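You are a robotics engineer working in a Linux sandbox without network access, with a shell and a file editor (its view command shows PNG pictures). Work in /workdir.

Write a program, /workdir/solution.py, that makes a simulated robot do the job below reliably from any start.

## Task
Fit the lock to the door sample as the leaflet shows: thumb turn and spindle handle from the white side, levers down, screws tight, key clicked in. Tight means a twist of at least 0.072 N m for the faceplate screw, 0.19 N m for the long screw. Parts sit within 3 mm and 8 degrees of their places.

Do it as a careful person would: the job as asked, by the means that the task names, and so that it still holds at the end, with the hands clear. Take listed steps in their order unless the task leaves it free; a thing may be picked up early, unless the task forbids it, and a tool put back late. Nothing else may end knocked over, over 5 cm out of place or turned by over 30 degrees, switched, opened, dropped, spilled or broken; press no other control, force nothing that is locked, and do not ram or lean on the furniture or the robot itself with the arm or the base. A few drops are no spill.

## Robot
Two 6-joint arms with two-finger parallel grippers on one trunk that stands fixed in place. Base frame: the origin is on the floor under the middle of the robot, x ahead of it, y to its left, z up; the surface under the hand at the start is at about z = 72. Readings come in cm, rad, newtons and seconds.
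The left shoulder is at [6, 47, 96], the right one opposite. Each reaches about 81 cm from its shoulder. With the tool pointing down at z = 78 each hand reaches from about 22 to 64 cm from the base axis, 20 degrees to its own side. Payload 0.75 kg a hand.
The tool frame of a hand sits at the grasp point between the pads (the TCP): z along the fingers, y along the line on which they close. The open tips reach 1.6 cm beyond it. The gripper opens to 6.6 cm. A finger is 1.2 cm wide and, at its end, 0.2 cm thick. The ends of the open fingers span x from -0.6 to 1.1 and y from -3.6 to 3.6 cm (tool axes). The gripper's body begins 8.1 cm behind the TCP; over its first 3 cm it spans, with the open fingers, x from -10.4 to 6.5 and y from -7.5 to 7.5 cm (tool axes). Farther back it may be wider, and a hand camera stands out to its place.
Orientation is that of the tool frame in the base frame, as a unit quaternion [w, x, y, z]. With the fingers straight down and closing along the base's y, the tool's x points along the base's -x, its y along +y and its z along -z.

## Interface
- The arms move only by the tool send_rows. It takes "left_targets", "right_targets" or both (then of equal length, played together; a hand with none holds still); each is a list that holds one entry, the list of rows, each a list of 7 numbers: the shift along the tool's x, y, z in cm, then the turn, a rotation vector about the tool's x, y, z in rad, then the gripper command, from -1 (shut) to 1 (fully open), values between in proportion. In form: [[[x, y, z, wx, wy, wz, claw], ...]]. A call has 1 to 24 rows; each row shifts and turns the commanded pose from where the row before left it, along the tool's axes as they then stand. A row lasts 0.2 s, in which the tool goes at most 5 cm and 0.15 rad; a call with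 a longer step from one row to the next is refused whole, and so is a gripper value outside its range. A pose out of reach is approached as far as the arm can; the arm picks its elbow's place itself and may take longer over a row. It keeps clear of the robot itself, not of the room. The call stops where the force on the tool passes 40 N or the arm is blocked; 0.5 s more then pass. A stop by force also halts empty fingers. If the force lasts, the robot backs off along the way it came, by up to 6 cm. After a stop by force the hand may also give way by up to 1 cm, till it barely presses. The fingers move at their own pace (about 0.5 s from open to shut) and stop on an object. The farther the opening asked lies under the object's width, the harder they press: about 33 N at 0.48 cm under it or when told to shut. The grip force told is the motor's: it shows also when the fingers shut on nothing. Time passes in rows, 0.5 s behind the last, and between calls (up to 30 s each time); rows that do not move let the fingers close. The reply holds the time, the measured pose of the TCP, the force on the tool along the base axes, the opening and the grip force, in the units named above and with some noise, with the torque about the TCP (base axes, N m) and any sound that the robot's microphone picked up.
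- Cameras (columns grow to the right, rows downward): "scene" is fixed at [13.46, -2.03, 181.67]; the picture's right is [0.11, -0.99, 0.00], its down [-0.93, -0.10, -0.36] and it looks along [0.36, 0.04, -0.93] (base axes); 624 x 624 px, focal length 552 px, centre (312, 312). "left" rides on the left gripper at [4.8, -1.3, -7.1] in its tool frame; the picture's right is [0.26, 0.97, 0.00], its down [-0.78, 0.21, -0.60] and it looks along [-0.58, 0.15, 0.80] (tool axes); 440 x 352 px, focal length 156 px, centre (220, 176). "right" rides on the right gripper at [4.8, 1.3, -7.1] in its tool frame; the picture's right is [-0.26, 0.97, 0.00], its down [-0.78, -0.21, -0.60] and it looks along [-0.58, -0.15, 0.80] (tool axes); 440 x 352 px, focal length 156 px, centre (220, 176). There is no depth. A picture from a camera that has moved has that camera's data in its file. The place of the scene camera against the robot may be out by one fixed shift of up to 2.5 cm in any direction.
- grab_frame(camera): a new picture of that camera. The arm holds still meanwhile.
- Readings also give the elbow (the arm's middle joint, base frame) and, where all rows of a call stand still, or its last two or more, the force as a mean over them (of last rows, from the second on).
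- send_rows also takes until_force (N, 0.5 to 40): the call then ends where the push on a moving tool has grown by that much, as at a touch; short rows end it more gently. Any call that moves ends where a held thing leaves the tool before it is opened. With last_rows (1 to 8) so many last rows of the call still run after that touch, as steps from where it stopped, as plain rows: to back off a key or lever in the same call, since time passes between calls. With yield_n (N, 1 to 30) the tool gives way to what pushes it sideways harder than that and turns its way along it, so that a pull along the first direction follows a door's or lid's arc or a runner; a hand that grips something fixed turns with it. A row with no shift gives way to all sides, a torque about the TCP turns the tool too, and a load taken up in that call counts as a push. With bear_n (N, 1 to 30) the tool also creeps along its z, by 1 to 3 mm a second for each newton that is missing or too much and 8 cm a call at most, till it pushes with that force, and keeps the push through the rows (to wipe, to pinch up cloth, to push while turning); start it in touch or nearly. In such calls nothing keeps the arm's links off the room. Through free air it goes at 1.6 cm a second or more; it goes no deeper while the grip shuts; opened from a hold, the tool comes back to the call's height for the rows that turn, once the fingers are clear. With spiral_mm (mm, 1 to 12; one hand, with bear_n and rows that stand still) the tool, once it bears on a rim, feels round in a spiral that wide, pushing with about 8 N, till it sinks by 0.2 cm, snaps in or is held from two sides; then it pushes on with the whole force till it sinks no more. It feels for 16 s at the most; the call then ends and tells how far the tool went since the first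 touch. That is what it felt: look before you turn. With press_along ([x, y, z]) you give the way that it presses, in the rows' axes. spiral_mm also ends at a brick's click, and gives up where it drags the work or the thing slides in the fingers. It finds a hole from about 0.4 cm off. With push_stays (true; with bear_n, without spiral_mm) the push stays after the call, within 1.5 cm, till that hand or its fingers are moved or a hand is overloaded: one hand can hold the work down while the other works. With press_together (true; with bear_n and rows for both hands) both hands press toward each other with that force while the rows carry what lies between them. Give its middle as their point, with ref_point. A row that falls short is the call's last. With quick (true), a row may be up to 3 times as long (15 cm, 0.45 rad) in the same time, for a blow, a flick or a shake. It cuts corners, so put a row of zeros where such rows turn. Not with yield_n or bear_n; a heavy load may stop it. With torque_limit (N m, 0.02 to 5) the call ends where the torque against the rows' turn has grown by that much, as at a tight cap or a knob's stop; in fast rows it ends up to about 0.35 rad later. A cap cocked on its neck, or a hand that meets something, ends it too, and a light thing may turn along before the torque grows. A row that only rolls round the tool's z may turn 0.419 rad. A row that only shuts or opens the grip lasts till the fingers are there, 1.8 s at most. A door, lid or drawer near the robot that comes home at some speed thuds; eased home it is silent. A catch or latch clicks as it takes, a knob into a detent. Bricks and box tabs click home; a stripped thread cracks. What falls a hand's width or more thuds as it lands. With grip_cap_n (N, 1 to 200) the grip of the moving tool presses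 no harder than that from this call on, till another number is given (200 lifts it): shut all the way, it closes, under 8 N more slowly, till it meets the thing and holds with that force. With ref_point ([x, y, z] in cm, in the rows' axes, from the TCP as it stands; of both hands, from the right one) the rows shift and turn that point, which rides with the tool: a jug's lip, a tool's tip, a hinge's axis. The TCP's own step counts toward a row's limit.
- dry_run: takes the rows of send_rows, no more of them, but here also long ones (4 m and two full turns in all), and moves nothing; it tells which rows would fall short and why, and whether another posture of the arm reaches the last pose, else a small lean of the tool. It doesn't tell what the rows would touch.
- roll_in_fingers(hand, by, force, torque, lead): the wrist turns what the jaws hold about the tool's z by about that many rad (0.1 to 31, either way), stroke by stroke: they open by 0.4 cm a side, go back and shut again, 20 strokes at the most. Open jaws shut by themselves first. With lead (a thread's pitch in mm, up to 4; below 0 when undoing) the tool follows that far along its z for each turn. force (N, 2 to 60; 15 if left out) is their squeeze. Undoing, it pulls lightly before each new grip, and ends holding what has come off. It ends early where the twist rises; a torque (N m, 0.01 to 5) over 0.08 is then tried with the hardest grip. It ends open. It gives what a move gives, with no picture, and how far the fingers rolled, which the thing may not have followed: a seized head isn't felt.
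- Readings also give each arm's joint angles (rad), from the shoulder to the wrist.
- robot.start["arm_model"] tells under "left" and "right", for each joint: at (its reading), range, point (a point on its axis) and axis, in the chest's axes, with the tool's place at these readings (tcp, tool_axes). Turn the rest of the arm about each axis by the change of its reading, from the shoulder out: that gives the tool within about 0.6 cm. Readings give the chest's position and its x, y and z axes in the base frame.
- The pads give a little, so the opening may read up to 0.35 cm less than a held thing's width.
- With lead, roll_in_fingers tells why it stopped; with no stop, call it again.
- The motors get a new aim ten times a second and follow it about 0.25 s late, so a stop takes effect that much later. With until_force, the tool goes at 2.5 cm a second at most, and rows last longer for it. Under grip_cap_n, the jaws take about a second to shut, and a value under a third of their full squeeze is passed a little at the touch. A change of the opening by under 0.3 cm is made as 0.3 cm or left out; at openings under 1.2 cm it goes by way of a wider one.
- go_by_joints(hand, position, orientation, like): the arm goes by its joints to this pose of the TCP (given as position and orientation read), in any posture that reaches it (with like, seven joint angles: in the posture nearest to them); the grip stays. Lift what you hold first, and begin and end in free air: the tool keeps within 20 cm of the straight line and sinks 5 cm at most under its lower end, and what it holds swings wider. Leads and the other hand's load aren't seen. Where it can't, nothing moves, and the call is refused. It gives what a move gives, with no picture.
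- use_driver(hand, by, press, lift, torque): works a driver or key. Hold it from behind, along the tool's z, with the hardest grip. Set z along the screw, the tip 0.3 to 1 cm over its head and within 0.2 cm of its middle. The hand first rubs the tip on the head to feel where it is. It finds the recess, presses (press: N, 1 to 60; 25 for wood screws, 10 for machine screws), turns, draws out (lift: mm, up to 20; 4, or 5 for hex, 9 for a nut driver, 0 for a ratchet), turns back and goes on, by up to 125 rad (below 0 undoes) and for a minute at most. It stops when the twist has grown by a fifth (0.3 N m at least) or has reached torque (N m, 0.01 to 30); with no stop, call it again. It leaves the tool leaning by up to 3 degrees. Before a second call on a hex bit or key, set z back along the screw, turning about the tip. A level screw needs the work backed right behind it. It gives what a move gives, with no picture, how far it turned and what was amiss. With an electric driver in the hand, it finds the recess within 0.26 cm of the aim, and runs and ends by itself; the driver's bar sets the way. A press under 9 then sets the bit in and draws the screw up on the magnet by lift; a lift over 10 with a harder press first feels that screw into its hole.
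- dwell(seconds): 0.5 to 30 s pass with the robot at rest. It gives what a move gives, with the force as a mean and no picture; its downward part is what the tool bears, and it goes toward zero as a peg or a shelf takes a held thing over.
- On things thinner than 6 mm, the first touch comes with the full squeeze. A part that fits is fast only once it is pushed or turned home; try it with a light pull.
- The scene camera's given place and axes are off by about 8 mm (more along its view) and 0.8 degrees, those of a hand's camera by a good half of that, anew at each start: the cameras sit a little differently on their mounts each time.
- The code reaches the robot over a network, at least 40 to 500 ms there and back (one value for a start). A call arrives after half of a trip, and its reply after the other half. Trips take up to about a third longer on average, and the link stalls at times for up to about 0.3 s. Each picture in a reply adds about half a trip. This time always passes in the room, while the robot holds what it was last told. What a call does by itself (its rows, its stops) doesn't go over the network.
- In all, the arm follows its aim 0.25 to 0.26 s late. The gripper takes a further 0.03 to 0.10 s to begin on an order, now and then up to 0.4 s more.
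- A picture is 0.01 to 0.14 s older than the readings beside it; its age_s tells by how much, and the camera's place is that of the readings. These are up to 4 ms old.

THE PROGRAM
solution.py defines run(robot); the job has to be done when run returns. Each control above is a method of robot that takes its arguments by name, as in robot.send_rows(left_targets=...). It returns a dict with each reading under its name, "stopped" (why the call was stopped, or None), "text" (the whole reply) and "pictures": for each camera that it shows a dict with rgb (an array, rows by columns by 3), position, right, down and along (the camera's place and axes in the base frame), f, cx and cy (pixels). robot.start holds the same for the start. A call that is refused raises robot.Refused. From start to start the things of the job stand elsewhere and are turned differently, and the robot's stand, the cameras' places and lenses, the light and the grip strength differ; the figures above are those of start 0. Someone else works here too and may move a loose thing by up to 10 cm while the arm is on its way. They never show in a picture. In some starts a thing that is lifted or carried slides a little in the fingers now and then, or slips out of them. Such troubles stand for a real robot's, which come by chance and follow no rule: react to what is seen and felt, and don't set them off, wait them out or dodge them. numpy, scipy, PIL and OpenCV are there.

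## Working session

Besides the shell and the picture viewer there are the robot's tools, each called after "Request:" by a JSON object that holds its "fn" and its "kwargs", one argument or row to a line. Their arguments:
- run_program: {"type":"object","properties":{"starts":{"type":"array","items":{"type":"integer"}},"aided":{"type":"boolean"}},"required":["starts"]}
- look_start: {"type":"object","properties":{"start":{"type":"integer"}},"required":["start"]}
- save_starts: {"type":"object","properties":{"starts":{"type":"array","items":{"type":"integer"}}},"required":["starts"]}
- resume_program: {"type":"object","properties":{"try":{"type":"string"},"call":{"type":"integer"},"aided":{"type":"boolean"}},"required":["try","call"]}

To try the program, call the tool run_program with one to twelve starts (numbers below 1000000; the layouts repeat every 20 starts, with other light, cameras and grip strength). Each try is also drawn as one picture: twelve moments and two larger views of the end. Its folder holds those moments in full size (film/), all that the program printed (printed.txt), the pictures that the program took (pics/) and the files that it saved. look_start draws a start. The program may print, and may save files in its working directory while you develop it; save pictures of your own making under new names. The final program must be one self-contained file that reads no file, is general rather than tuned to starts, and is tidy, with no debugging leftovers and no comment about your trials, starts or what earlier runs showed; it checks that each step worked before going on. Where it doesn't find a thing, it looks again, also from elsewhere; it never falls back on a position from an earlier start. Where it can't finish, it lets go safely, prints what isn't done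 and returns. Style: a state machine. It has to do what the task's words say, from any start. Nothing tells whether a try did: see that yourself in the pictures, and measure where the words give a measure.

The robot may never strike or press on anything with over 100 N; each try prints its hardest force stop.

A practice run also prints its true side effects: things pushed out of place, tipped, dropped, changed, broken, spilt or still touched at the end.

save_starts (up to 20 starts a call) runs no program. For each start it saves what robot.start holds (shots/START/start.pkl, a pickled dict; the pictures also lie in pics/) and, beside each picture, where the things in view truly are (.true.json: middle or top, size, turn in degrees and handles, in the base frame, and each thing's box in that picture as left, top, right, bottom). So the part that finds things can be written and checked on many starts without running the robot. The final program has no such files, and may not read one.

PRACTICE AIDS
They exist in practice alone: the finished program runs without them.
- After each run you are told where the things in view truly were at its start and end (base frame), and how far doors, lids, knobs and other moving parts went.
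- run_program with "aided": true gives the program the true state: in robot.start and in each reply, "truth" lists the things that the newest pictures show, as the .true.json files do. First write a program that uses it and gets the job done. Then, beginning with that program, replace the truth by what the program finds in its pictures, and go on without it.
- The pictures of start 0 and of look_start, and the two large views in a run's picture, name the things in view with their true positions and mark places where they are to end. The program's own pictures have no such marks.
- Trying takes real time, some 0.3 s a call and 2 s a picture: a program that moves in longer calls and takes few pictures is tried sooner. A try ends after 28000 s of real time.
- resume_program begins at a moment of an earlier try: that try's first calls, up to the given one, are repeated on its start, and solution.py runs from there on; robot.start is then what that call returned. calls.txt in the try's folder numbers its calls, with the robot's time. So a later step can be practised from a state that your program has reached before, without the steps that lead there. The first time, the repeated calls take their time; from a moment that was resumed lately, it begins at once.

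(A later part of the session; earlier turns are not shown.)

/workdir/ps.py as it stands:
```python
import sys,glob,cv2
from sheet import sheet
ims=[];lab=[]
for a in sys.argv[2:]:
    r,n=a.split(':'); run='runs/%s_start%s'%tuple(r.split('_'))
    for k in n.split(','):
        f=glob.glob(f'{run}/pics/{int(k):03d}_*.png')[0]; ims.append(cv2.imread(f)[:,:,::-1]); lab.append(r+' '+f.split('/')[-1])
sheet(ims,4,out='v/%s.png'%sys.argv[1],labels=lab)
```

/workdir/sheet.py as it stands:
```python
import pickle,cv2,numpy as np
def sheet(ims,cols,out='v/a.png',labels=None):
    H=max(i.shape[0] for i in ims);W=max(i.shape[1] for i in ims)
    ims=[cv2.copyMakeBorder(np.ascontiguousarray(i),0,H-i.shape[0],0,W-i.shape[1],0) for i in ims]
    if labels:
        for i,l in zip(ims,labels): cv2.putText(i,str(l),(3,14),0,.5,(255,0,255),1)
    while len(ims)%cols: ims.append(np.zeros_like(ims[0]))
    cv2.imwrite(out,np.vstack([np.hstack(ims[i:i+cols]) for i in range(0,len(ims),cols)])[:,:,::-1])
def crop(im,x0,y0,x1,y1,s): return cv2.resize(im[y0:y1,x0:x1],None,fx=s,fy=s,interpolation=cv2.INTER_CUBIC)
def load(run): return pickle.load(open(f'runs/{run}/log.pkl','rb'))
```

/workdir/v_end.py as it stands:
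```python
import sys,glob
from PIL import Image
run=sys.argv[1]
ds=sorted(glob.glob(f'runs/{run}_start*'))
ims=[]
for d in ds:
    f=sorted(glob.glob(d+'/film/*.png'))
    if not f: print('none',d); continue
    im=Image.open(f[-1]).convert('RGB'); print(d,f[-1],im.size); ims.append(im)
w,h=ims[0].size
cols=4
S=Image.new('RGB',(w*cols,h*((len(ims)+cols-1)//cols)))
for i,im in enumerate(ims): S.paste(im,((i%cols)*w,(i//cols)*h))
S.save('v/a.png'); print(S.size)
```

View /workdir/v/b.png

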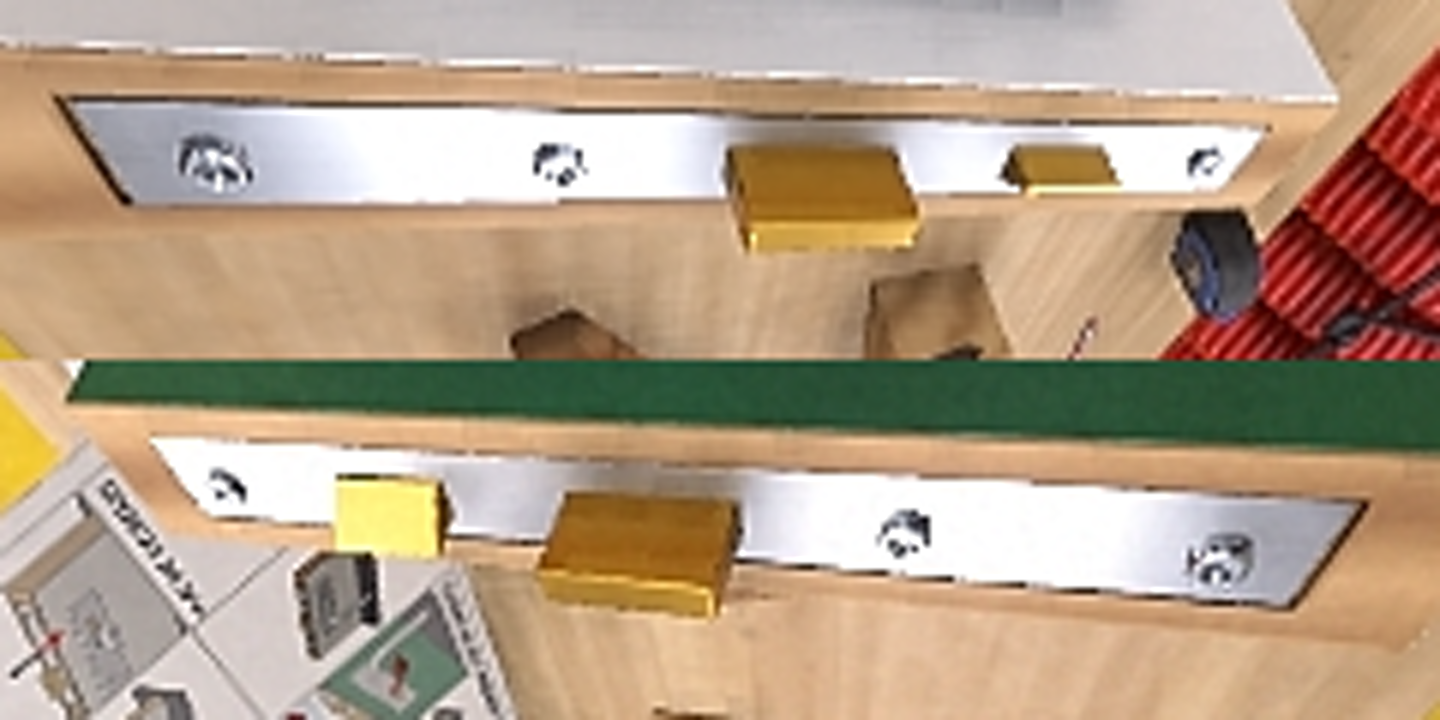

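Request:
{"fn": "run_program", "kwargs": {
  "starts": [707,708,709,710,711,712,713]
}}

```text
start 707: the program ran to its end; ended at 1351 s after 828 calls; force stops 0; side effects: none; picture: runs/155_start707/film.png
truly, at the start (base frame, cm): mortise lock middle [54.2, 16.2, 77.5], turned -78.0 degrees; lock cylinder middle [57.5, 32.1, 74.5], turned -174.0 degrees; spindle handle middle [44.7, 33.9, 72.9], turned -8.0 degrees; socket handle middle [40.8, -21.8, 72.9], turned 27.0 degrees; door key middle [62.3, -28.9, 74.4], turned -91.0 degrees; lock holder middle [54.2, 16.2, 74.0], turned -78.0 degrees; door sample middle [57.0, -5.0, 81.2], turned -90.0 degrees; cylinder rest middle [57.6, 31.0, 73.0], turned -107.0 degrees; screw stand middle [44.4, -35.0, 74.2], turned -94.0 degrees
truly, at the end (base frame, cm): mortise lock middle [55.1, -5.4, 87.7], turned -90.0 degrees; lock cylinder middle [51.1, -3.7, 85.4], turned -92.0 degrees; spindle handle middle [58.6, -3.5, 80.5], turned -90.0 degrees; socket handle middle [58.6, -11.1, 80.5], turned -99.0 degrees; door key middle [51.5, -8.6, 85.5], turned -153.0 degrees; faceplate screw middle [44.9, -5.3, 89.7], turned 171.0 degrees; faceplate screw middle [65.1, -5.4, 89.7], turned 152.0 degrees; long screw middle [49.9, -5.3, 88.0], turned 167.0 degrees; screw stand middle [44.5, -35.1, 74.2], turned -93.0 degrees; electric cross screwdriver middle [71.3, -35.9, 87.9], turned -97.0 degrees; cylinder rest middle [57.6, 31.0, 73.0], turned -107.0 degrees
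truly, parts that move: way bar (green end pushed in: it drives in; red: o slides from -5 (shut) to 5 (open) mm: 5 at the start, 5 to 5 on the way, 5 at the end; electric cross screwdriver shaft turns from 0 (shut) to 360 (open) degrees: -0 at the start, -6768.6 to -0 on the way, -6768.5 at the end
Could not set the far faceplate screw: the far screw does not go in
The lock is fitted.

start 708: the program ran to its end; ended at 1296 s after 706 calls; force stops 0; side effects: none; picture: runs/155_start708/film.png
truly, at the start (base frame, cm): mortise lock middle [60.7, 16.6, 77.5], turned -74.0 degrees; lock cylinder middle [67.3, 31.0, 74.5], turned -149.0 degrees; spindle handle middle [46.4, 33.2, 72.9], turned -20.0 degrees; socket handle middle [49.7, -28.2, 72.9], turned 20.0 degrees; door key middle [55.2, -18.8, 74.4], turned -80.0 degrees; door sample middle [57.0, -5.0, 81.2], turned -90.0 degrees; key rest middle [55.3, -18.9, 73.0], turned -80.0 degrees; screw stand middle [53.7, -41.4, 74.2], turned -103.0 degrees; electric cross screwdriver middle [70.2, -37.1, 87.9], turned -90.0 degrees; lock holder middle [60.7, 16.6, 74.0], turned -74.0 degrees; electric cross screwdriver shaft middle [70.3, -37.1, 77.5], turned to -0.0 degrees (shut 0.0, open 360.0)
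truly, at the end (base frame, cm): mortise lock middle [55.0, -5.0, 87.7], turned -90.0 degrees; lock cylinder middle [51.0, -3.3, 85.4], turned -92.0 degrees; spindle handle middle [58.4, -3.0, 80.5], turned -85.0 degrees; door key middle [51.5, -8.3, 85.5], turned -168.0 degrees; faceplate screw middle [44.9, -5.0, 89.7], turned 127.0 degrees; faceplate screw middle [65.1, -4.9, 89.7], turned -130.0 degrees; long screw middle [49.8, -5.0, 88.0], turned -109.0 degrees; screw stand middle [53.7, -41.6, 74.2], turned -102.0 degrees; electric cross screwdriver middle [70.3, -37.0, 87.9], turned -98.0 degrees; way bar (green end pushed in: it drives in; red: o middle [69.9, -37.0, 82.8], slid to 0.5 (shut -0.5, open 0.5)
truly, parts that move: electric cross screwdriver shaft turns from 0 (shut) to 360 (open) degrees: -0 at the start, -6864.2 to -0 on the way, -6864.2 at the end; way bar (green end pushed in: it drives in; red: o slides from -5 (shut) to 5 (open) mm: 5 at the start, 5 to 5 on the way, 5 at the end
The lock is fitted.

start 709: the program ran to its end; ended at 1316 s after 735 calls; force stops 0; side effects: none; picture: runs/155_start709/film.png
truly, at the start (base frame, cm): mortise lock middle [53.4, 19.5, 77.5], turned -100.0 degrees; lock cylinder middle [57.4, 38.4, 74.5], turned -123.0 degrees; spindle handle middle [40.6, 34.6, 72.9], turned -32.0 degrees; socket handle middle [44.9, -19.2, 72.9], turned 33.0 degrees; door key middle [59.3, -14.9, 74.4], turned -119.0 degrees; faceplate screw middle [48.2, -33.7, 76.8], turned -104.0 degrees; faceplate screw middle [47.3, -37.6, 76.8], turned -104.0 degrees; long screw middle [46.3, -41.5, 75.4], turned -104.0 degrees; door sample middle [52.0, 0.0, 81.2], turned -90.0 degrees;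 lock holder middle [53.4, 19.5, 74.0], turned -100.0 degrees; screw stand middle [47.3, -37.6, 74.2], turned -104.0 degrees; key rest middle [59.2, -15.0, 73.0], turned -119.0 degrees; electric cross screwdriver middle [65.7, -34.1, 87.9], turned -88.0 degrees; way bar (green end pushed in: it drives in; red: o middle [65.2, -34.1, 82.8], slid to 0.5 (shut -0.5, open 0.5)
truly, at the end (base frame, cm): mortise lock middle [50.0, -0.1, 87.7], turned -89.0 degrees; lock cylinder middle [46.0, 1.5, 85.4], turned -91.0 degrees; spindle handle middle [53.4, 1.9, 80.5], turned -91.0 degrees; socket handle middle [53.5, -5.7, 80.5], turned 1.0 degrees; door key middle [46.5, -3.4, 85.5], turned -168.0 degrees; faceplate screw middle [39.8, -0.2, 89.7], turned -179.0 degrees; long screw middle [44.8, -0.2, 88.0], turned 155.0 degrees; screw stand middle [46.8, -37.5, 74.2], turned -100.0 degrees; electric cross screwdriver middle [65.6, -34.1, 87.9], turned -96.0 degrees; way bar (green end pushed in: it drives in; red: o middle [65.3, -34.0, 82.8], slid to 0.5 (shut -0.5, open 0.5); cylinder rest middle [58.3, 37.8, 73.0], turned -56.0 degrees; lock holder middle [53.4, 19.5, 74.0], turned -100.0 degrees; electric cross screwdriver shaft middle [65.9, -34.1, 77.5], turned to -6992.3 degrees (shut 0.0, open 360.0)
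truly, parts that move: way bar (green end pushed in: it drives in; red: o slides from -5 (shut) to 5 (open) mm: 5 at the start, 5 to 5 on the way, 5 at the end; electric cross screwdriver shaft turns from 0 (shut) to 360 (open) degrees: -0 at the start, -6992.4 to -0 on the way, -6992.3 at the end
The lock is fitted.

start 710: the program ran to its end; ended at 1387 s after 773 calls; force stops 0; side effects: none; picture: runs/155_start710/film.png
truly, at the start (base frame, cm): mortise lock middle [62.8, 24.8, 77.5], turned -68.0 degrees; lock cylinder middle [61.4, 44.5, 74.5], turned -145.0 degrees; spindle handle middle [48.2, 42.7, 72.9], turned 23.0 degrees; socket handle middle [39.9, -11.5, 72.9], turned 16.0 degrees; door key middle [53.3, -18.4, 74.4], turned -99.0 degrees; faceplate screw middle [41.5, -28.9, 76.8], turned -51.0 degrees; faceplate screw middle [44.0, -32.1, 76.8], turned -51.0 degrees; long screw middle [46.5, -35.2, 75.4], turned -51.0 degrees; electric cross screwdriver middle [56.2, -29.6, 87.9], turned -74.0 degrees; way bar (green end pushed in: it drives in; red: o middle [55.8, -29.8, 82.8], slid to 0.5 (shut -0.5, open 0.5); door sample middle [57.0, 5.0, 81.2], turned -90.0 degrees; key rest middle [53.2, -18.6, 73.0], turned -99.0 degrees; screw stand middle [44.0, -32.1, 74.2], turned -51.0 degrees; tool block middle [56.3, -29.6, 75.5], turned -74.0 degrees
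truly, at the end (base frame, cm): mortise lock middle [54.9, 5.1, 87.7], turned -89.0 degrees; lock cylinder middle [50.9, 6.7, 85.4], turned -91.0 degrees; spindle handle middle [58.3, 7.1, 80.5], turned 86.0 degrees; socket handle middle [58.6, -0.6, 80.5], turned 3.0 degrees; door key middle [51.4, 1.9, 85.5], turned -165.0 degrees; faceplate screw middle [44.8, 5.0, 89.7], turned -134.0 degrees; long screw middle [49.7, 5.1, 88.0], turned -89.0 degrees; electric cross screwdriver middle [56.5, -29.8, 87.9], turned -81.0 degrees; way bar (green end pushed in: it drives in; red: o middle [55.9, -29.8, 82.9], slid to 0.5 (shut -0.5, open 0.5); screw stand middle [44.0, -32.1, 74.2], turned -51.0 degrees; tool block middle [56.2, -29.6, 75.5], turned -73.0 degrees; key rest middle [53.2, -18.6, 73.0], turned -99.0 degrees
truly, parts that move: way bar (green end pushed in: it drives in; red: o slides from -5 (shut) to 5 (open) mm: 5 at the start, 5 to 5 on the way, 5 at the end; electric cross screwdriver shaft turns from 0 (shut) to 360 (open) degrees: -0 at the start, -6945.2 to -0 on the way, -6945.1 at the end
The lock is fitted.

start 711: the program ran to its end; ended at 1756 s after 813 calls; force stops 0; side effects: none; picture: runs/155_start711/film.png
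truly, at the start (base frame, cm): mortise lock middle [42.3, 16.6, 77.5], turned -102.0 degrees; lock cylinder middle [54.2, 43.0, 74.5], turned -178.0 degrees; spindle handle middle [41.7, 34.7, 72.9], turned 2.0 degrees; socket handle middle [47.4, -21.6, 72.9], turned 7.0 degrees; door key middle [67.6, -18.3, 74.4], turned -93.0 degrees; faceplate screw middle [46.7, -34.6, 76.8], turned -95.0 degrees; faceplate screw middle [46.3, -38.6, 76.8], turned -95.0 degrees; long screw middle [46.0, -42.6, 75.4], turned -95.0 degrees; door sample middle [52.0, 0.0, 81.2], turned -90.0 degrees; screw stand middle [46.3, -38.6, 74.2], turned -95.0 degrees; lock holder middle [42.3, 16.6, 74.0], turned -102.0 degrees; electric cross screwdriver middle [67.1, -33.2, 87.9], turned -109.0 degrees; way bar (green end pushed in: it drives in; red: o middle [66.7, -33.1, 82.8], slid to 0.5 (shut -0.5, open 0.5); key rest middle [67.5, -18.4, 73.0], turned -93.0 degrees
truly, at the end (base frame, cm): mortise lock middle [50.6, -1.4, 87.7], turned -90.0 degrees; lock cylinder middle [46.6, 0.3, 85.4], turned -92.0 degrees; spindle handle middle [54.0, 0.5, 80.5], turned -90.0 degrees; socket handle middle [54.1, -7.1, 80.5], turned 1.0 degrees; door key middle [47.1, -4.6, 85.5], turned -171.0 degrees; faceplate screw middle [40.4, -1.3, 89.7], turned -170.0 degrees; faceplate screw middle [60.6, -1.4, 89.7], turned 113.0 degrees; long screw middle [45.4, -1.4, 88.0], turned 169.0 degrees; screw stand middle [46.3, -38.6, 74.2], turned -95.0 degrees; electric cross screwdriver middle [67.1, -33.1, 87.9], turned -109.0 degrees; way bar (green end pushed in: it drives in; red: o middle [66.7, -33.0, 82.8], slid to 0.5 (shut -0.5, open 0.5); lock holder middle [42.3, 16.6, 74.0],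 turned -102.0 degrees
truly, parts that move: way bar (green end pushed in: it drives in; red: o slides from -5 (shut) to 5 (open) mm: 5 at the start, 5 to 5 on the way, 5 at the end; electric cross screwdriver shaft turns from 0 (shut) to 360 (open) degrees: -0 at the start, -9196.7 to -0 on the way, -9196.6 at the end
Could not put the lock into its mortise: the lock sticks in its mortise
The lock is fitted.

start 712: the program ran to its end; ended at 1575 s after 791 calls; force stops 0; side effects: none; picture: runs/155_start712/film.png
truly, at the start (base frame, cm): mortise lock middle [39.9, 17.8, 77.5], turned -106.0 degrees; lock cylinder middle [56.3, 26.3, 74.5], turned -143.0 degrees; spindle handle middle [37.3, 38.8, 72.9], turned -8.0 degrees; socket handle middle [41.2, -18.1, 72.9], turned -10.0 degrees; door key middle [54.8, -20.4, 74.4], turned -53.0 degrees; faceplate screw middle [48.7, -28.5, 76.8], turned -111.0 degrees; faceplate screw middle [47.3, -32.2, 76.8], turned -111.0 degrees; long screw middle [45.9, -36.0, 75.4], turned -111.0 degrees; door sample middle [52.0, 0.0, 81.2], turned -90.0 degrees; lock holder middle [39.9, 17.8, 74.0], turned -106.0 degrees; screw stand middle [47.3, -32.2, 74.2], turned -111.0 degrees; key rest middle [54.9, -20.5, 73.0], turned -53.0 degrees; electric cross screwdriver middle [66.4, -36.1, 87.9], turned -69.0 degrees; cylinder rest middle [56.9, 25.5, 73.0], turned -76.0 degrees
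truly, at the end (base frame, cm): mortise lock middle [50.2, -0.3, 87.7], turned -90.0 degrees; lock cylinder middle [46.2, 1.4, 85.4], turned -92.0 degrees; spindle handle middle [53.6, 1.7, 80.5], turned 92.0 degrees; socket handle middle [53.7, -6.0, 80.5], turned 2.0 degrees; door key middle [46.7, -3.5, 85.5], turned -168.0 degrees; faceplate screw middle [40.1, -0.4, 89.7], turned -172.0 degrees; faceplate screw middle [60.3, -0.2, 89.7], turned 140.0 degrees; long screw middle [45.0, -0.3, 88.0], turned -173.0 degrees; screw stand middle [47.3, -32.2, 74.2], turned -111.0 degrees; electric cross screwdriver middle [66.4, -36.3, 87.9], turned -61.0 degrees; lock holder middle [39.9, 17.8, 74.0], turned -106.0 degrees; cylinder rest middle [56.9, 25.5, 73.0], turned -76.0 degrees
truly, parts that move: way bar (green end pushed in: it drives in; red: o slides from -5 (shut) to 5 (open) mm: 5 at the start, 5 to 5 on the way, 5 at the end; electric cross screwdriver shaft turns from 0 (shut) to 360 (open) degrees: -0 at the start, -6839.9 to -0 on the way, -6839.9 at the end
Could not put the lock into its mortise: the lock sticks in its mortise
The lock is fitted.

start 713: the program ran to its end; ended at 1506 s after 806 calls; force stops 1, the hardest at 40 N; side effects: none; picture: runs/155_start713/film.png
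truly, at the start (base frame, cm): mortise lock middle [55.0, 16.9, 77.5], turned -77.0 degrees; lock cylinder middle [58.9, 38.3, 74.5], turned 167.0 degrees; spindle handle middle [39.2, 31.4, 72.9], turned -8.0 degrees; socket handle middle [52.8, -22.2, 72.9], turned -16.0 degrees; door key middle [70.2, -19.8, 74.4], turned -86.0 degrees; faceplate screw middle [48.0, -34.1, 76.8], turned -104.0 degrees; faceplate screw middle [47.0, -38.0, 76.8], turned -104.0 degrees; long screw middle [46.1, -41.9, 75.4], turned -104.0 degrees; door sample middle [57.0, -5.0, 81.2], turned -90.0 degrees; lock holder middle [55.0, 16.9, 74.0], turned -77.0 degrees; screw stand middle [47.0, -38.0, 74.2], turned -104.0 degrees; electric cross screwdriver middle [64.8, -35.8, 87.9], turned -71.0 degrees
truly, at the end (base frame, cm): mortise lock middle [55.1, -4.9, 87.7], turned -90.0 degrees; lock cylinder middle [51.1, -3.3, 85.4], turned -92.0 degrees; spindle handle middle [58.6, -3.0, 80.5], turned -87.0 degrees; socket handle middle [58.5, -10.7, 80.5], turned -175.0 degrees; door key middle [51.5, -8.1, 85.5], turned -129.0 degrees; faceplate screw middle [45.0, -4.9, 89.7], turned -149.0 degrees; faceplate screw middle [65.2, -4.9, 89.7], turned 130.0 degrees; long screw middle [49.9, -4.9, 88.0], turned 171.0 degrees; screw stand middle [47.1, -38.0, 74.2], turned -104.0 degrees; electric cross screwdriver middle [64.9, -35.7, 87.9], turned -63.0 degrees; way bar (green end pushed in: it drives in; red: o middle [64.6, -35.9, 82.8], slid to 0.5 (shut -0.5, open 0.5); cylinder rest middle [58.6, 37.2, 73.0], turned -126.0 degrees
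truly, parts that move: way bar (green end pushed in: it drives in; red: o slides from -5 (shut) to 5 (open) mm: 5 at the start, 5 to 5 on the way, 5 at the end; electric cross screwdriver shaft turns from 0 (shut) to 360 (open) degrees: -0 at the start, -7045.5 to -0 on the way, -7045.5 at the end
Could not set the far faceplate screw: stopped in row 2 (right hand): the force on the tool passed its limit at 40 N (the readings are from after the stop); the commanded pose is now the measured one
The lock is fitted.
```

```bash
cd /workdir; A=""; for s in 707 708 709 710 711 712 713; do L=$(ls runs/155_start$s/pics/*.png | xargs -n1 basename | sort -n | tail -2 | cut -d_ -f1 | tr '\n' ',' | sed 's/,$//'); A="$A 155_$s:$L"; done; echo $A; python3 ps.py b $A; python3 v_end.py 155 >/dev/null; ls runs/155_start713/pics/*.png | xargs -n1 basename | sort -n | head -90 | tr '\n' ' ' | sed 's/.png//g; s/_left/l/g; s/_right/r/g'
```

```text
155_707:882,885 155_708:755,759 155_709:787,790 155_710:826,829 155_711:870,873 155_712:846,849 155_713:860,863
000l 000r 000_scene 003l 006l 008l 011l 013l 018r 021r 023r 026r 028r 033l 037r 042l 045l 047l 050l 052l 057r 060r 062r 065r 067r 073l 079r 085r 088r 122l 126r 129l 135l 138l 145l 152l 153r 156l 157r 177l 178r 182r 188r 190r 196r 204r 205l 207r 208l 218r 219l 223r 231r 233r 237r 243r 244l 246r 247l 253r 254l 272r 273l 276l 281r 282l 284r 285l 295r 296l 298r 304r 306r 310r 315r 316l 318r 319l 341r 342l 344r 345l 363r 364r 366r 379r 381l 387l 389l 394l 
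```

View /workdir/v/b.png

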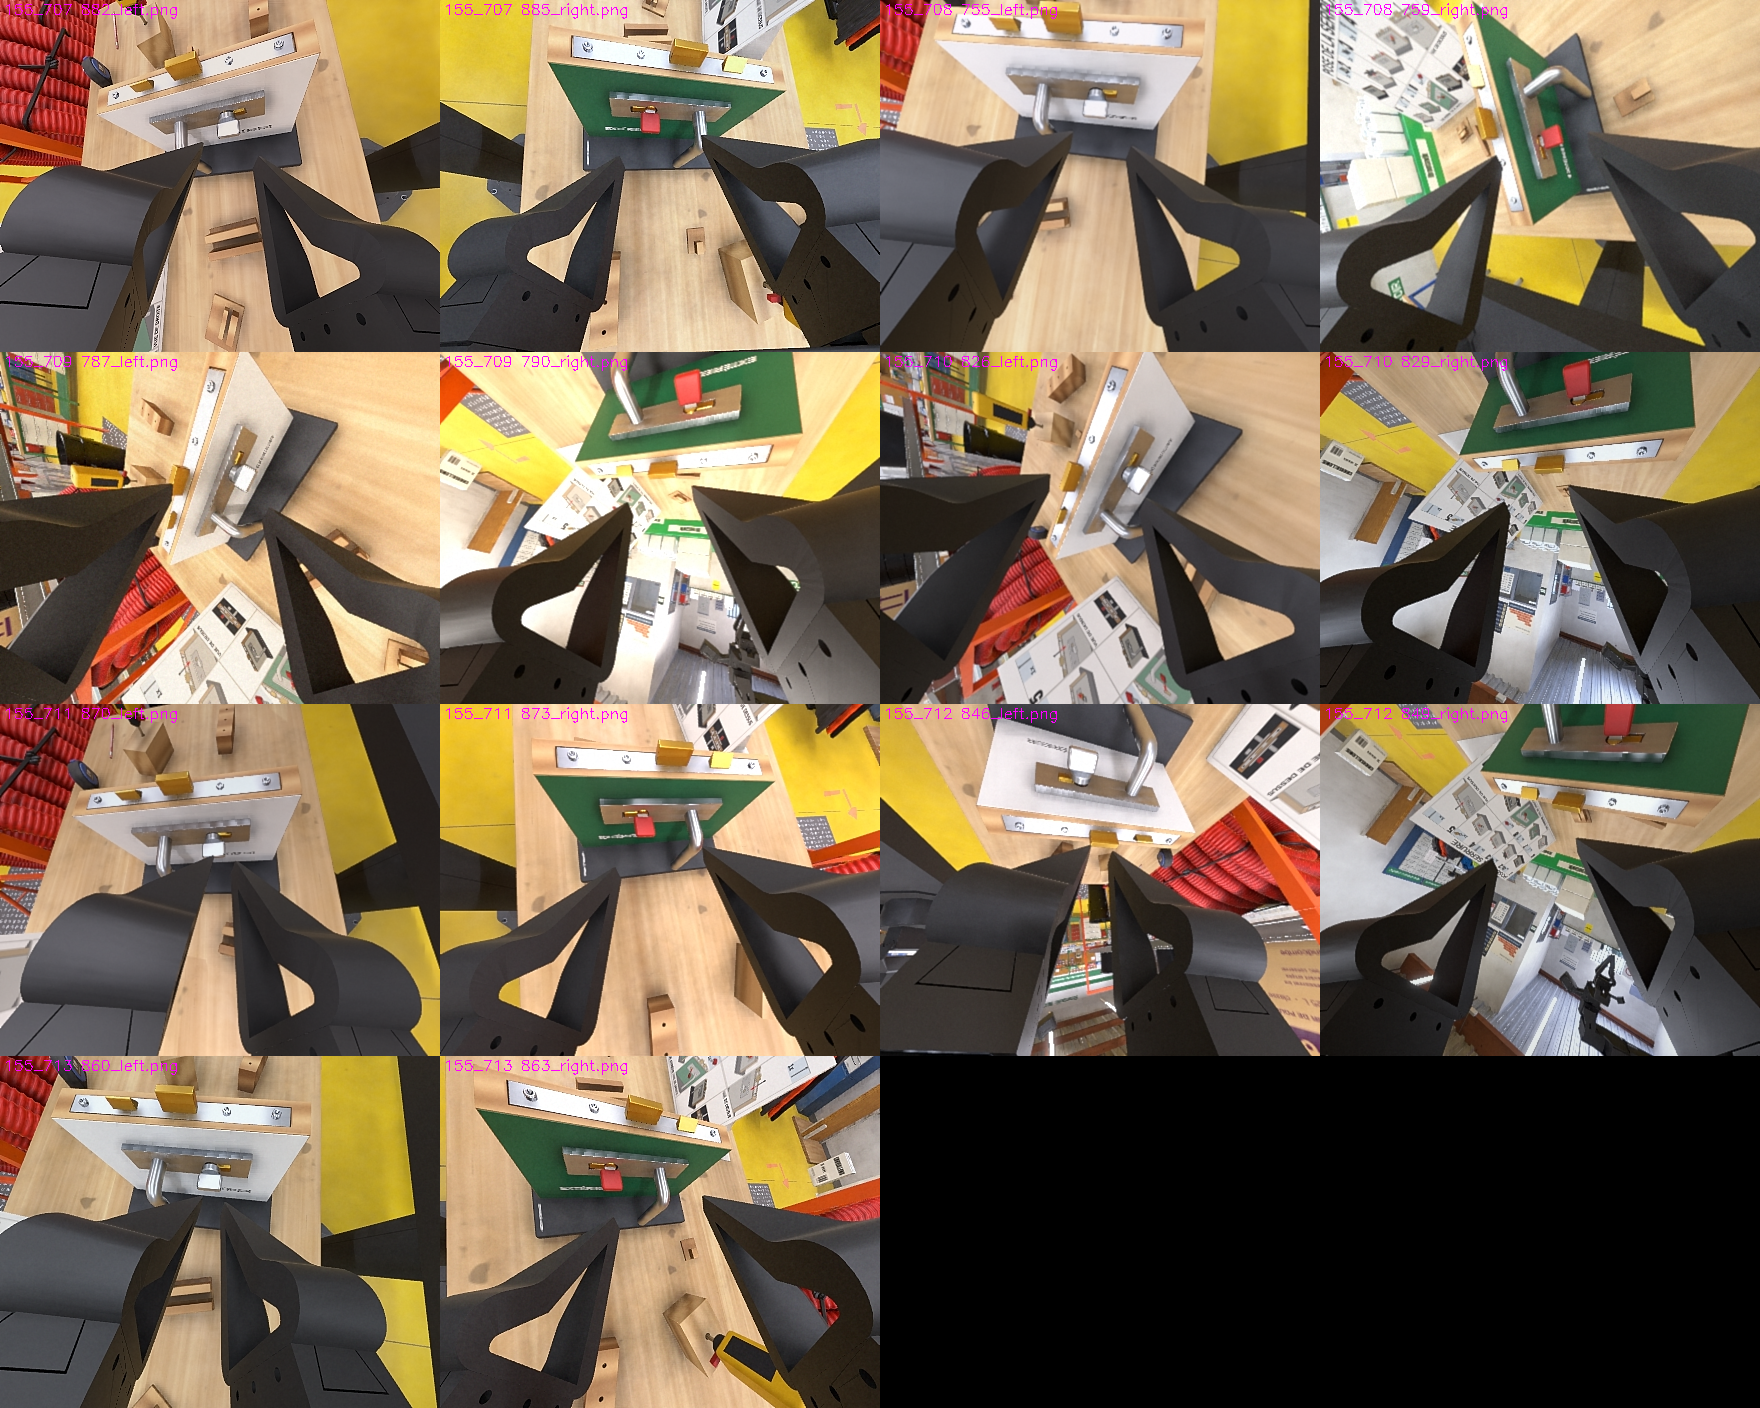

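View /workdir/v/a.png

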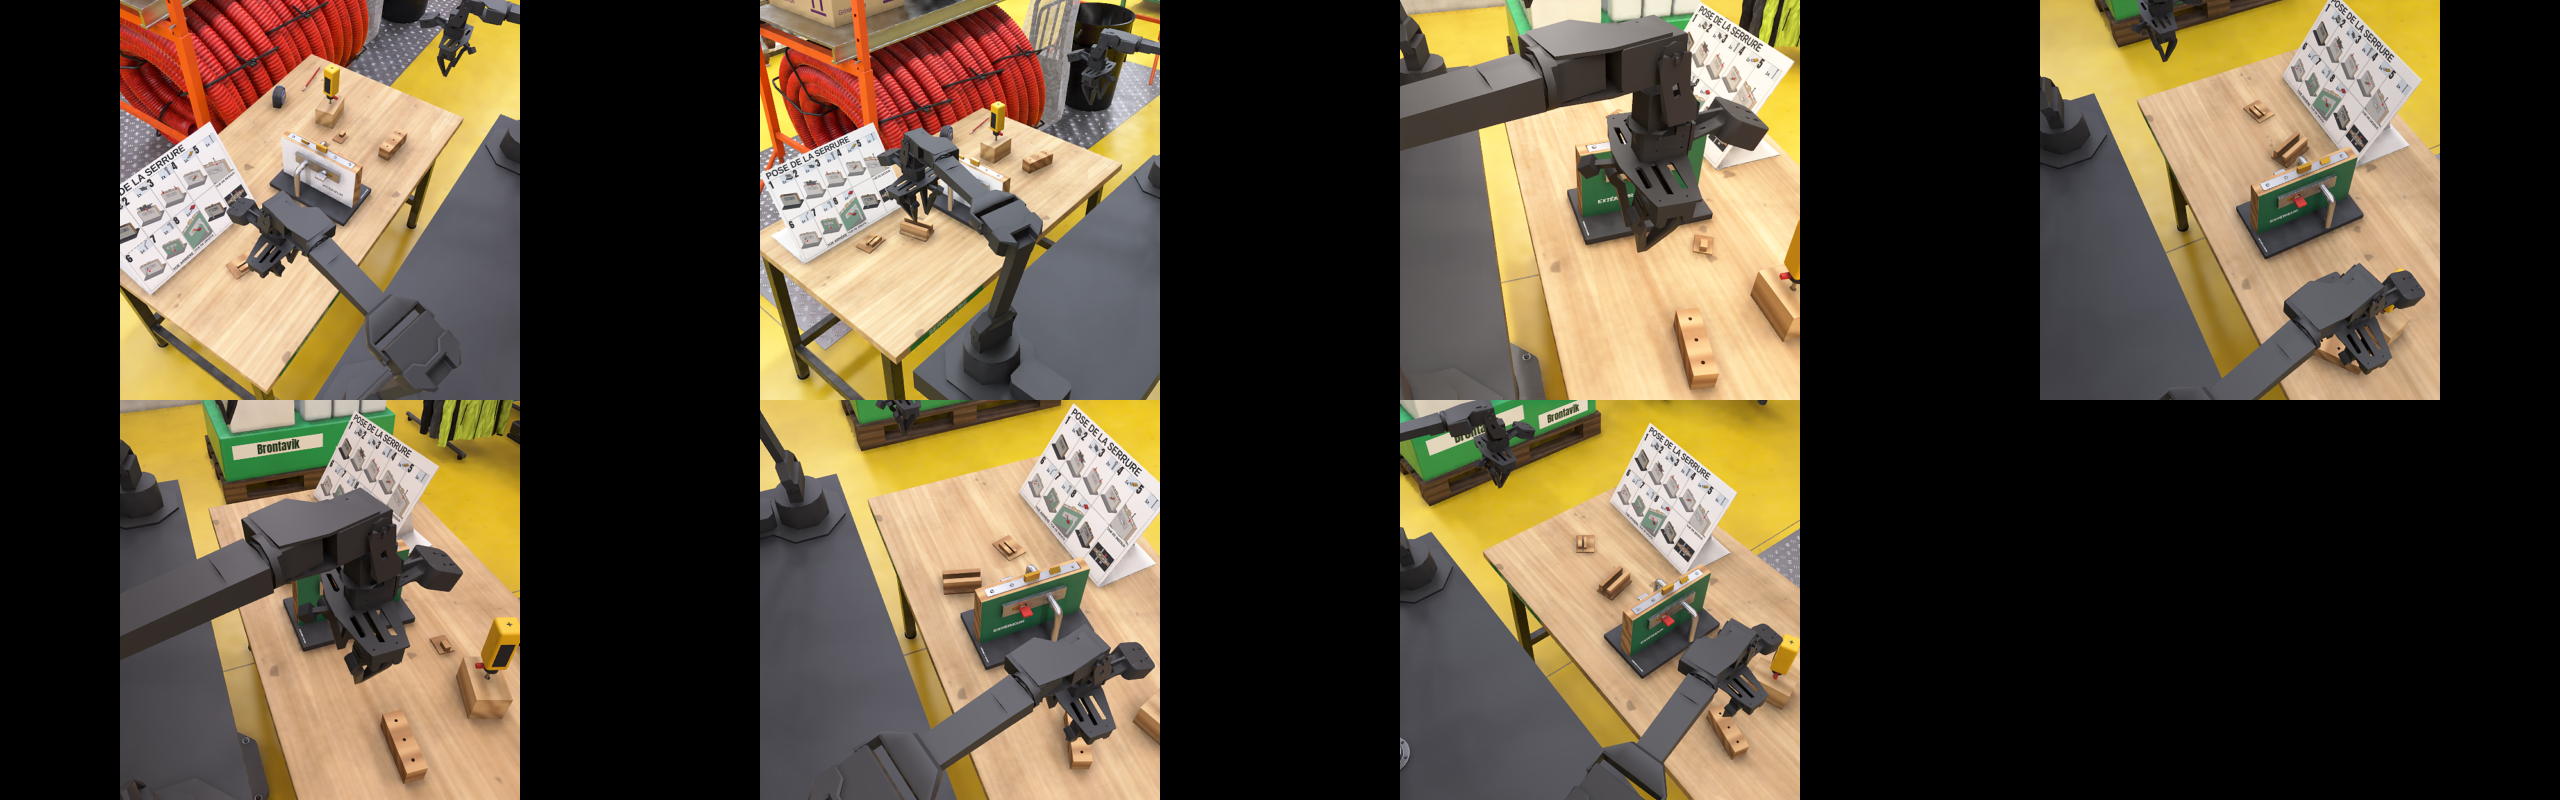

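```bash
cd /workdir && grep -n "^ATTEMPTS" solution.py; python3 ps.py a 155_713:243,244,246,247,253,254,272,273,276,281,282,295; sed -n 232,275p runs/155_start713/calls.txt | tr '\n' ';'; echo; ls runs/154_start702/pics/*.png | xargs -n1 basename | sort -n | tail -n +200 | tr '\n' ' ' | sed 's/.png//g; s/_left/l/g; s/_right/r/g'
```

```text
2848:ATTEMPTS = 7
232 477.5 s send_rows;233 477.7 s grab_frame;234 478.0 s grab_frame;235 488.5 s send_rows;236 488.7 s grab_frame;237 493.4 s send_rows;238 495.1 s send_rows;239 496.4 s send_rows;240 501.4 s send_rows;241 501.7 s grab_frame;242 502.0 s grab_frame;243 504.6 s send_rows;244 504.9 s grab_frame;245 505.2 s grab_frame;246 507.4 s send_rows;247 508.3 s send_rows;248 511.4 s send_rows;249 512.5 s send_rows;250 513.4 s send_rows;251 514.8 s send_rows;252 516.1 s send_rows;253 518.0 s send_rows;254 518.2 s grab_frame;255 518.5 s grab_frame;256 523.5 s send_rows;257 523.8 s grab_frame;258 529.4 s send_rows;259 531.1 s send_rows;260 536.8 s send_rows;261 542.0 s send_rows;262 542.2 s grab_frame;263 543.8 s send_rows;264 544.0 s grab_frame;265 545.7 s send_rows;266 547.0 s send_rows;267 549.4 s send_rows;268 549.6 s grab_frame;269 551.0 s send_rows;270 555.6 s send_rows;271 561.2 s send_rows;272 562.5 s send_rows;273 562.7 s grab_frame;274 563.1 s grab_frame;275 565.5 s send_rows;
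771l 776l 777r 779l 780r 788l 789r 794l 795r 797l 798r 817l 818r 822l 823r 829l 831l 852l 856r 859r 863r 865r 878l 881r 885l 887l 889l 891l 893l 898r 900r 902r 904r 906r 910r 912r 914r 916r 918r 924l 926l 928l 931l 933l 937r 943l 946r 950l 952l 954l 956l 958l 962r 964r 966r 968r 970r 974r 976r 978r 980r 982r 988l 991l 994l 996l 998l 1001r 1007l 1010r 1014l 1016l 1018l 1020l 1022l 1026r 1028r 1031r 1033r 1035r 1039r 1041r 1044r 1046r 1048r 1054l 1057l 1059l 1061l 1063l 1066r 1073l 1076r 1080l 1082l 1084l 1086l 1088l 1092r 1094r 1096r 1098r 1100r 1104r 1106r 1108r 1110r 1112r 1118l 1121l 1123l 1126l 1128l 1131r 1137l 1140r 1144l 1146l 1148l 1150l 1152l 1156r 1158r 1160r 1162r 1164r 1168r 1170r 1172r 1174r 1176r 1182l 1185l 1187l 1189l 1191l 1194r 1198r 1200r 1204r 1209l 1210r 1212l 1213r 1220l 1221r 1227r 1228l 1230r 1231l 1236r 1237l 1243r 1244l 1246r 1247l 1254l 1256l 1286r 1287l 1290r 1294r 1296r 1304r 1309l 1310r 1312l 1313r 1319l 1320r 1326r 1327l 1329r 1330l 1336r 1337l 1341r 1342l 1344r 1345l 1359r 1360l 1364r 1365l 1369l 1371l 1393l 1397r 
```

View /workdir/v/a.png

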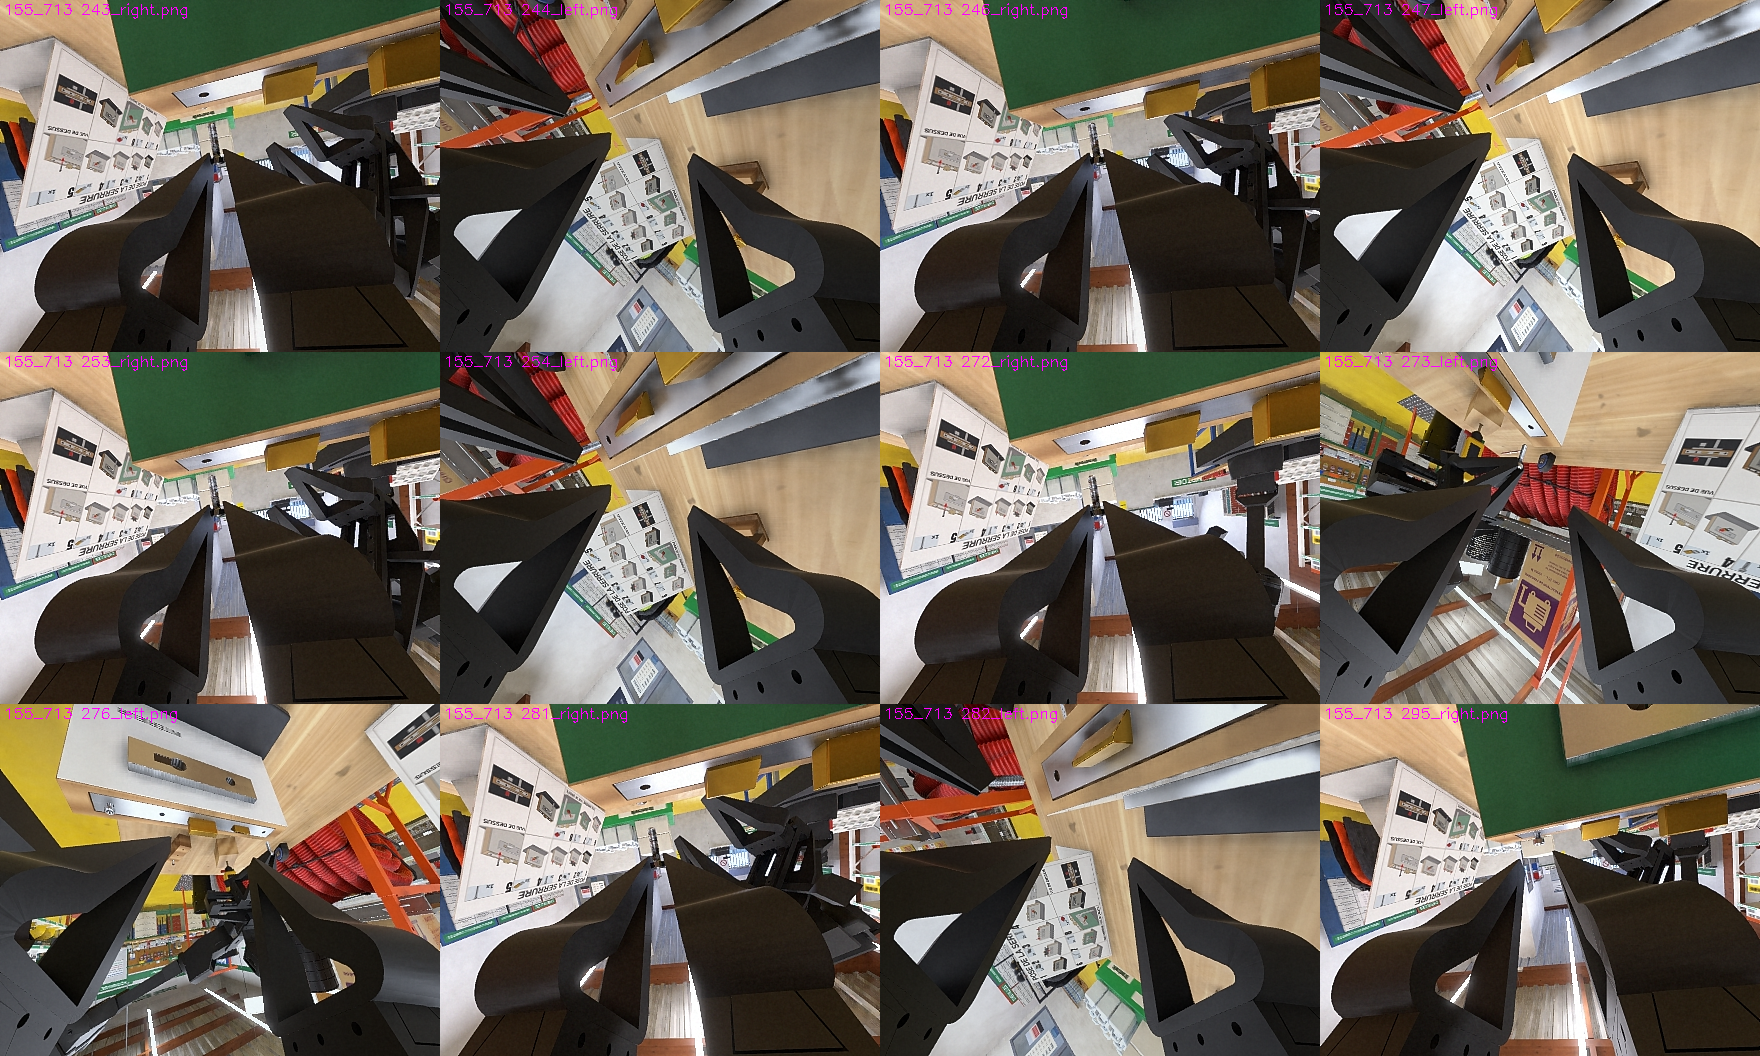

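```bash
cd /workdir && python3 ps.py a 154_702:859,863,865,881,937,1001,1066,1131,1194,1198,1200,1204; for k in 937 1001 1194 1200; do cat runs/154_start702/pics/${k}_right.json; echo; done
```

```text
{"position": [35.73, -19.59, 82.34], "right": [-0.3016, 0.949, 0.0913], "down": [0.5836, 0.108, 0.8049], "along": [0.754, 0.296, -0.5864], "f": 156.0, "cx": 220.0, "cy": 176.0, "age_s": 0.09}
{"position": [35.69, -19.89, 82.09], "right": [-0.2349, 0.9647, 0.1188], "down": [0.5743, 0.0391, 0.8178], "along": [0.7843, 0.2602, -0.5631], "f": 156.0, "cx": 220.0, "cy": 176.0, "age_s": 0.099}
{"position": [35.81, -20.18, 82.53], "right": [-0.0596, 0.9596, 0.275], "down": [0.6054, -0.1843, 0.7743], "along": [0.7937, 0.2127, -0.57], "f": 156.0, "cx": 220.0, "cy": 176.0, "age_s": 0.111}
{"position": [35.52, -11.87, 82.49], "right": [0.6406, 0.7679, 0.008], "down": [0.6146, -0.519, 0.5942], "along": [0.4604, -0.3756, -0.8043], "f": 156.0, "cx": 220.0, "cy": 176.0, "age_s": 0.113}
```

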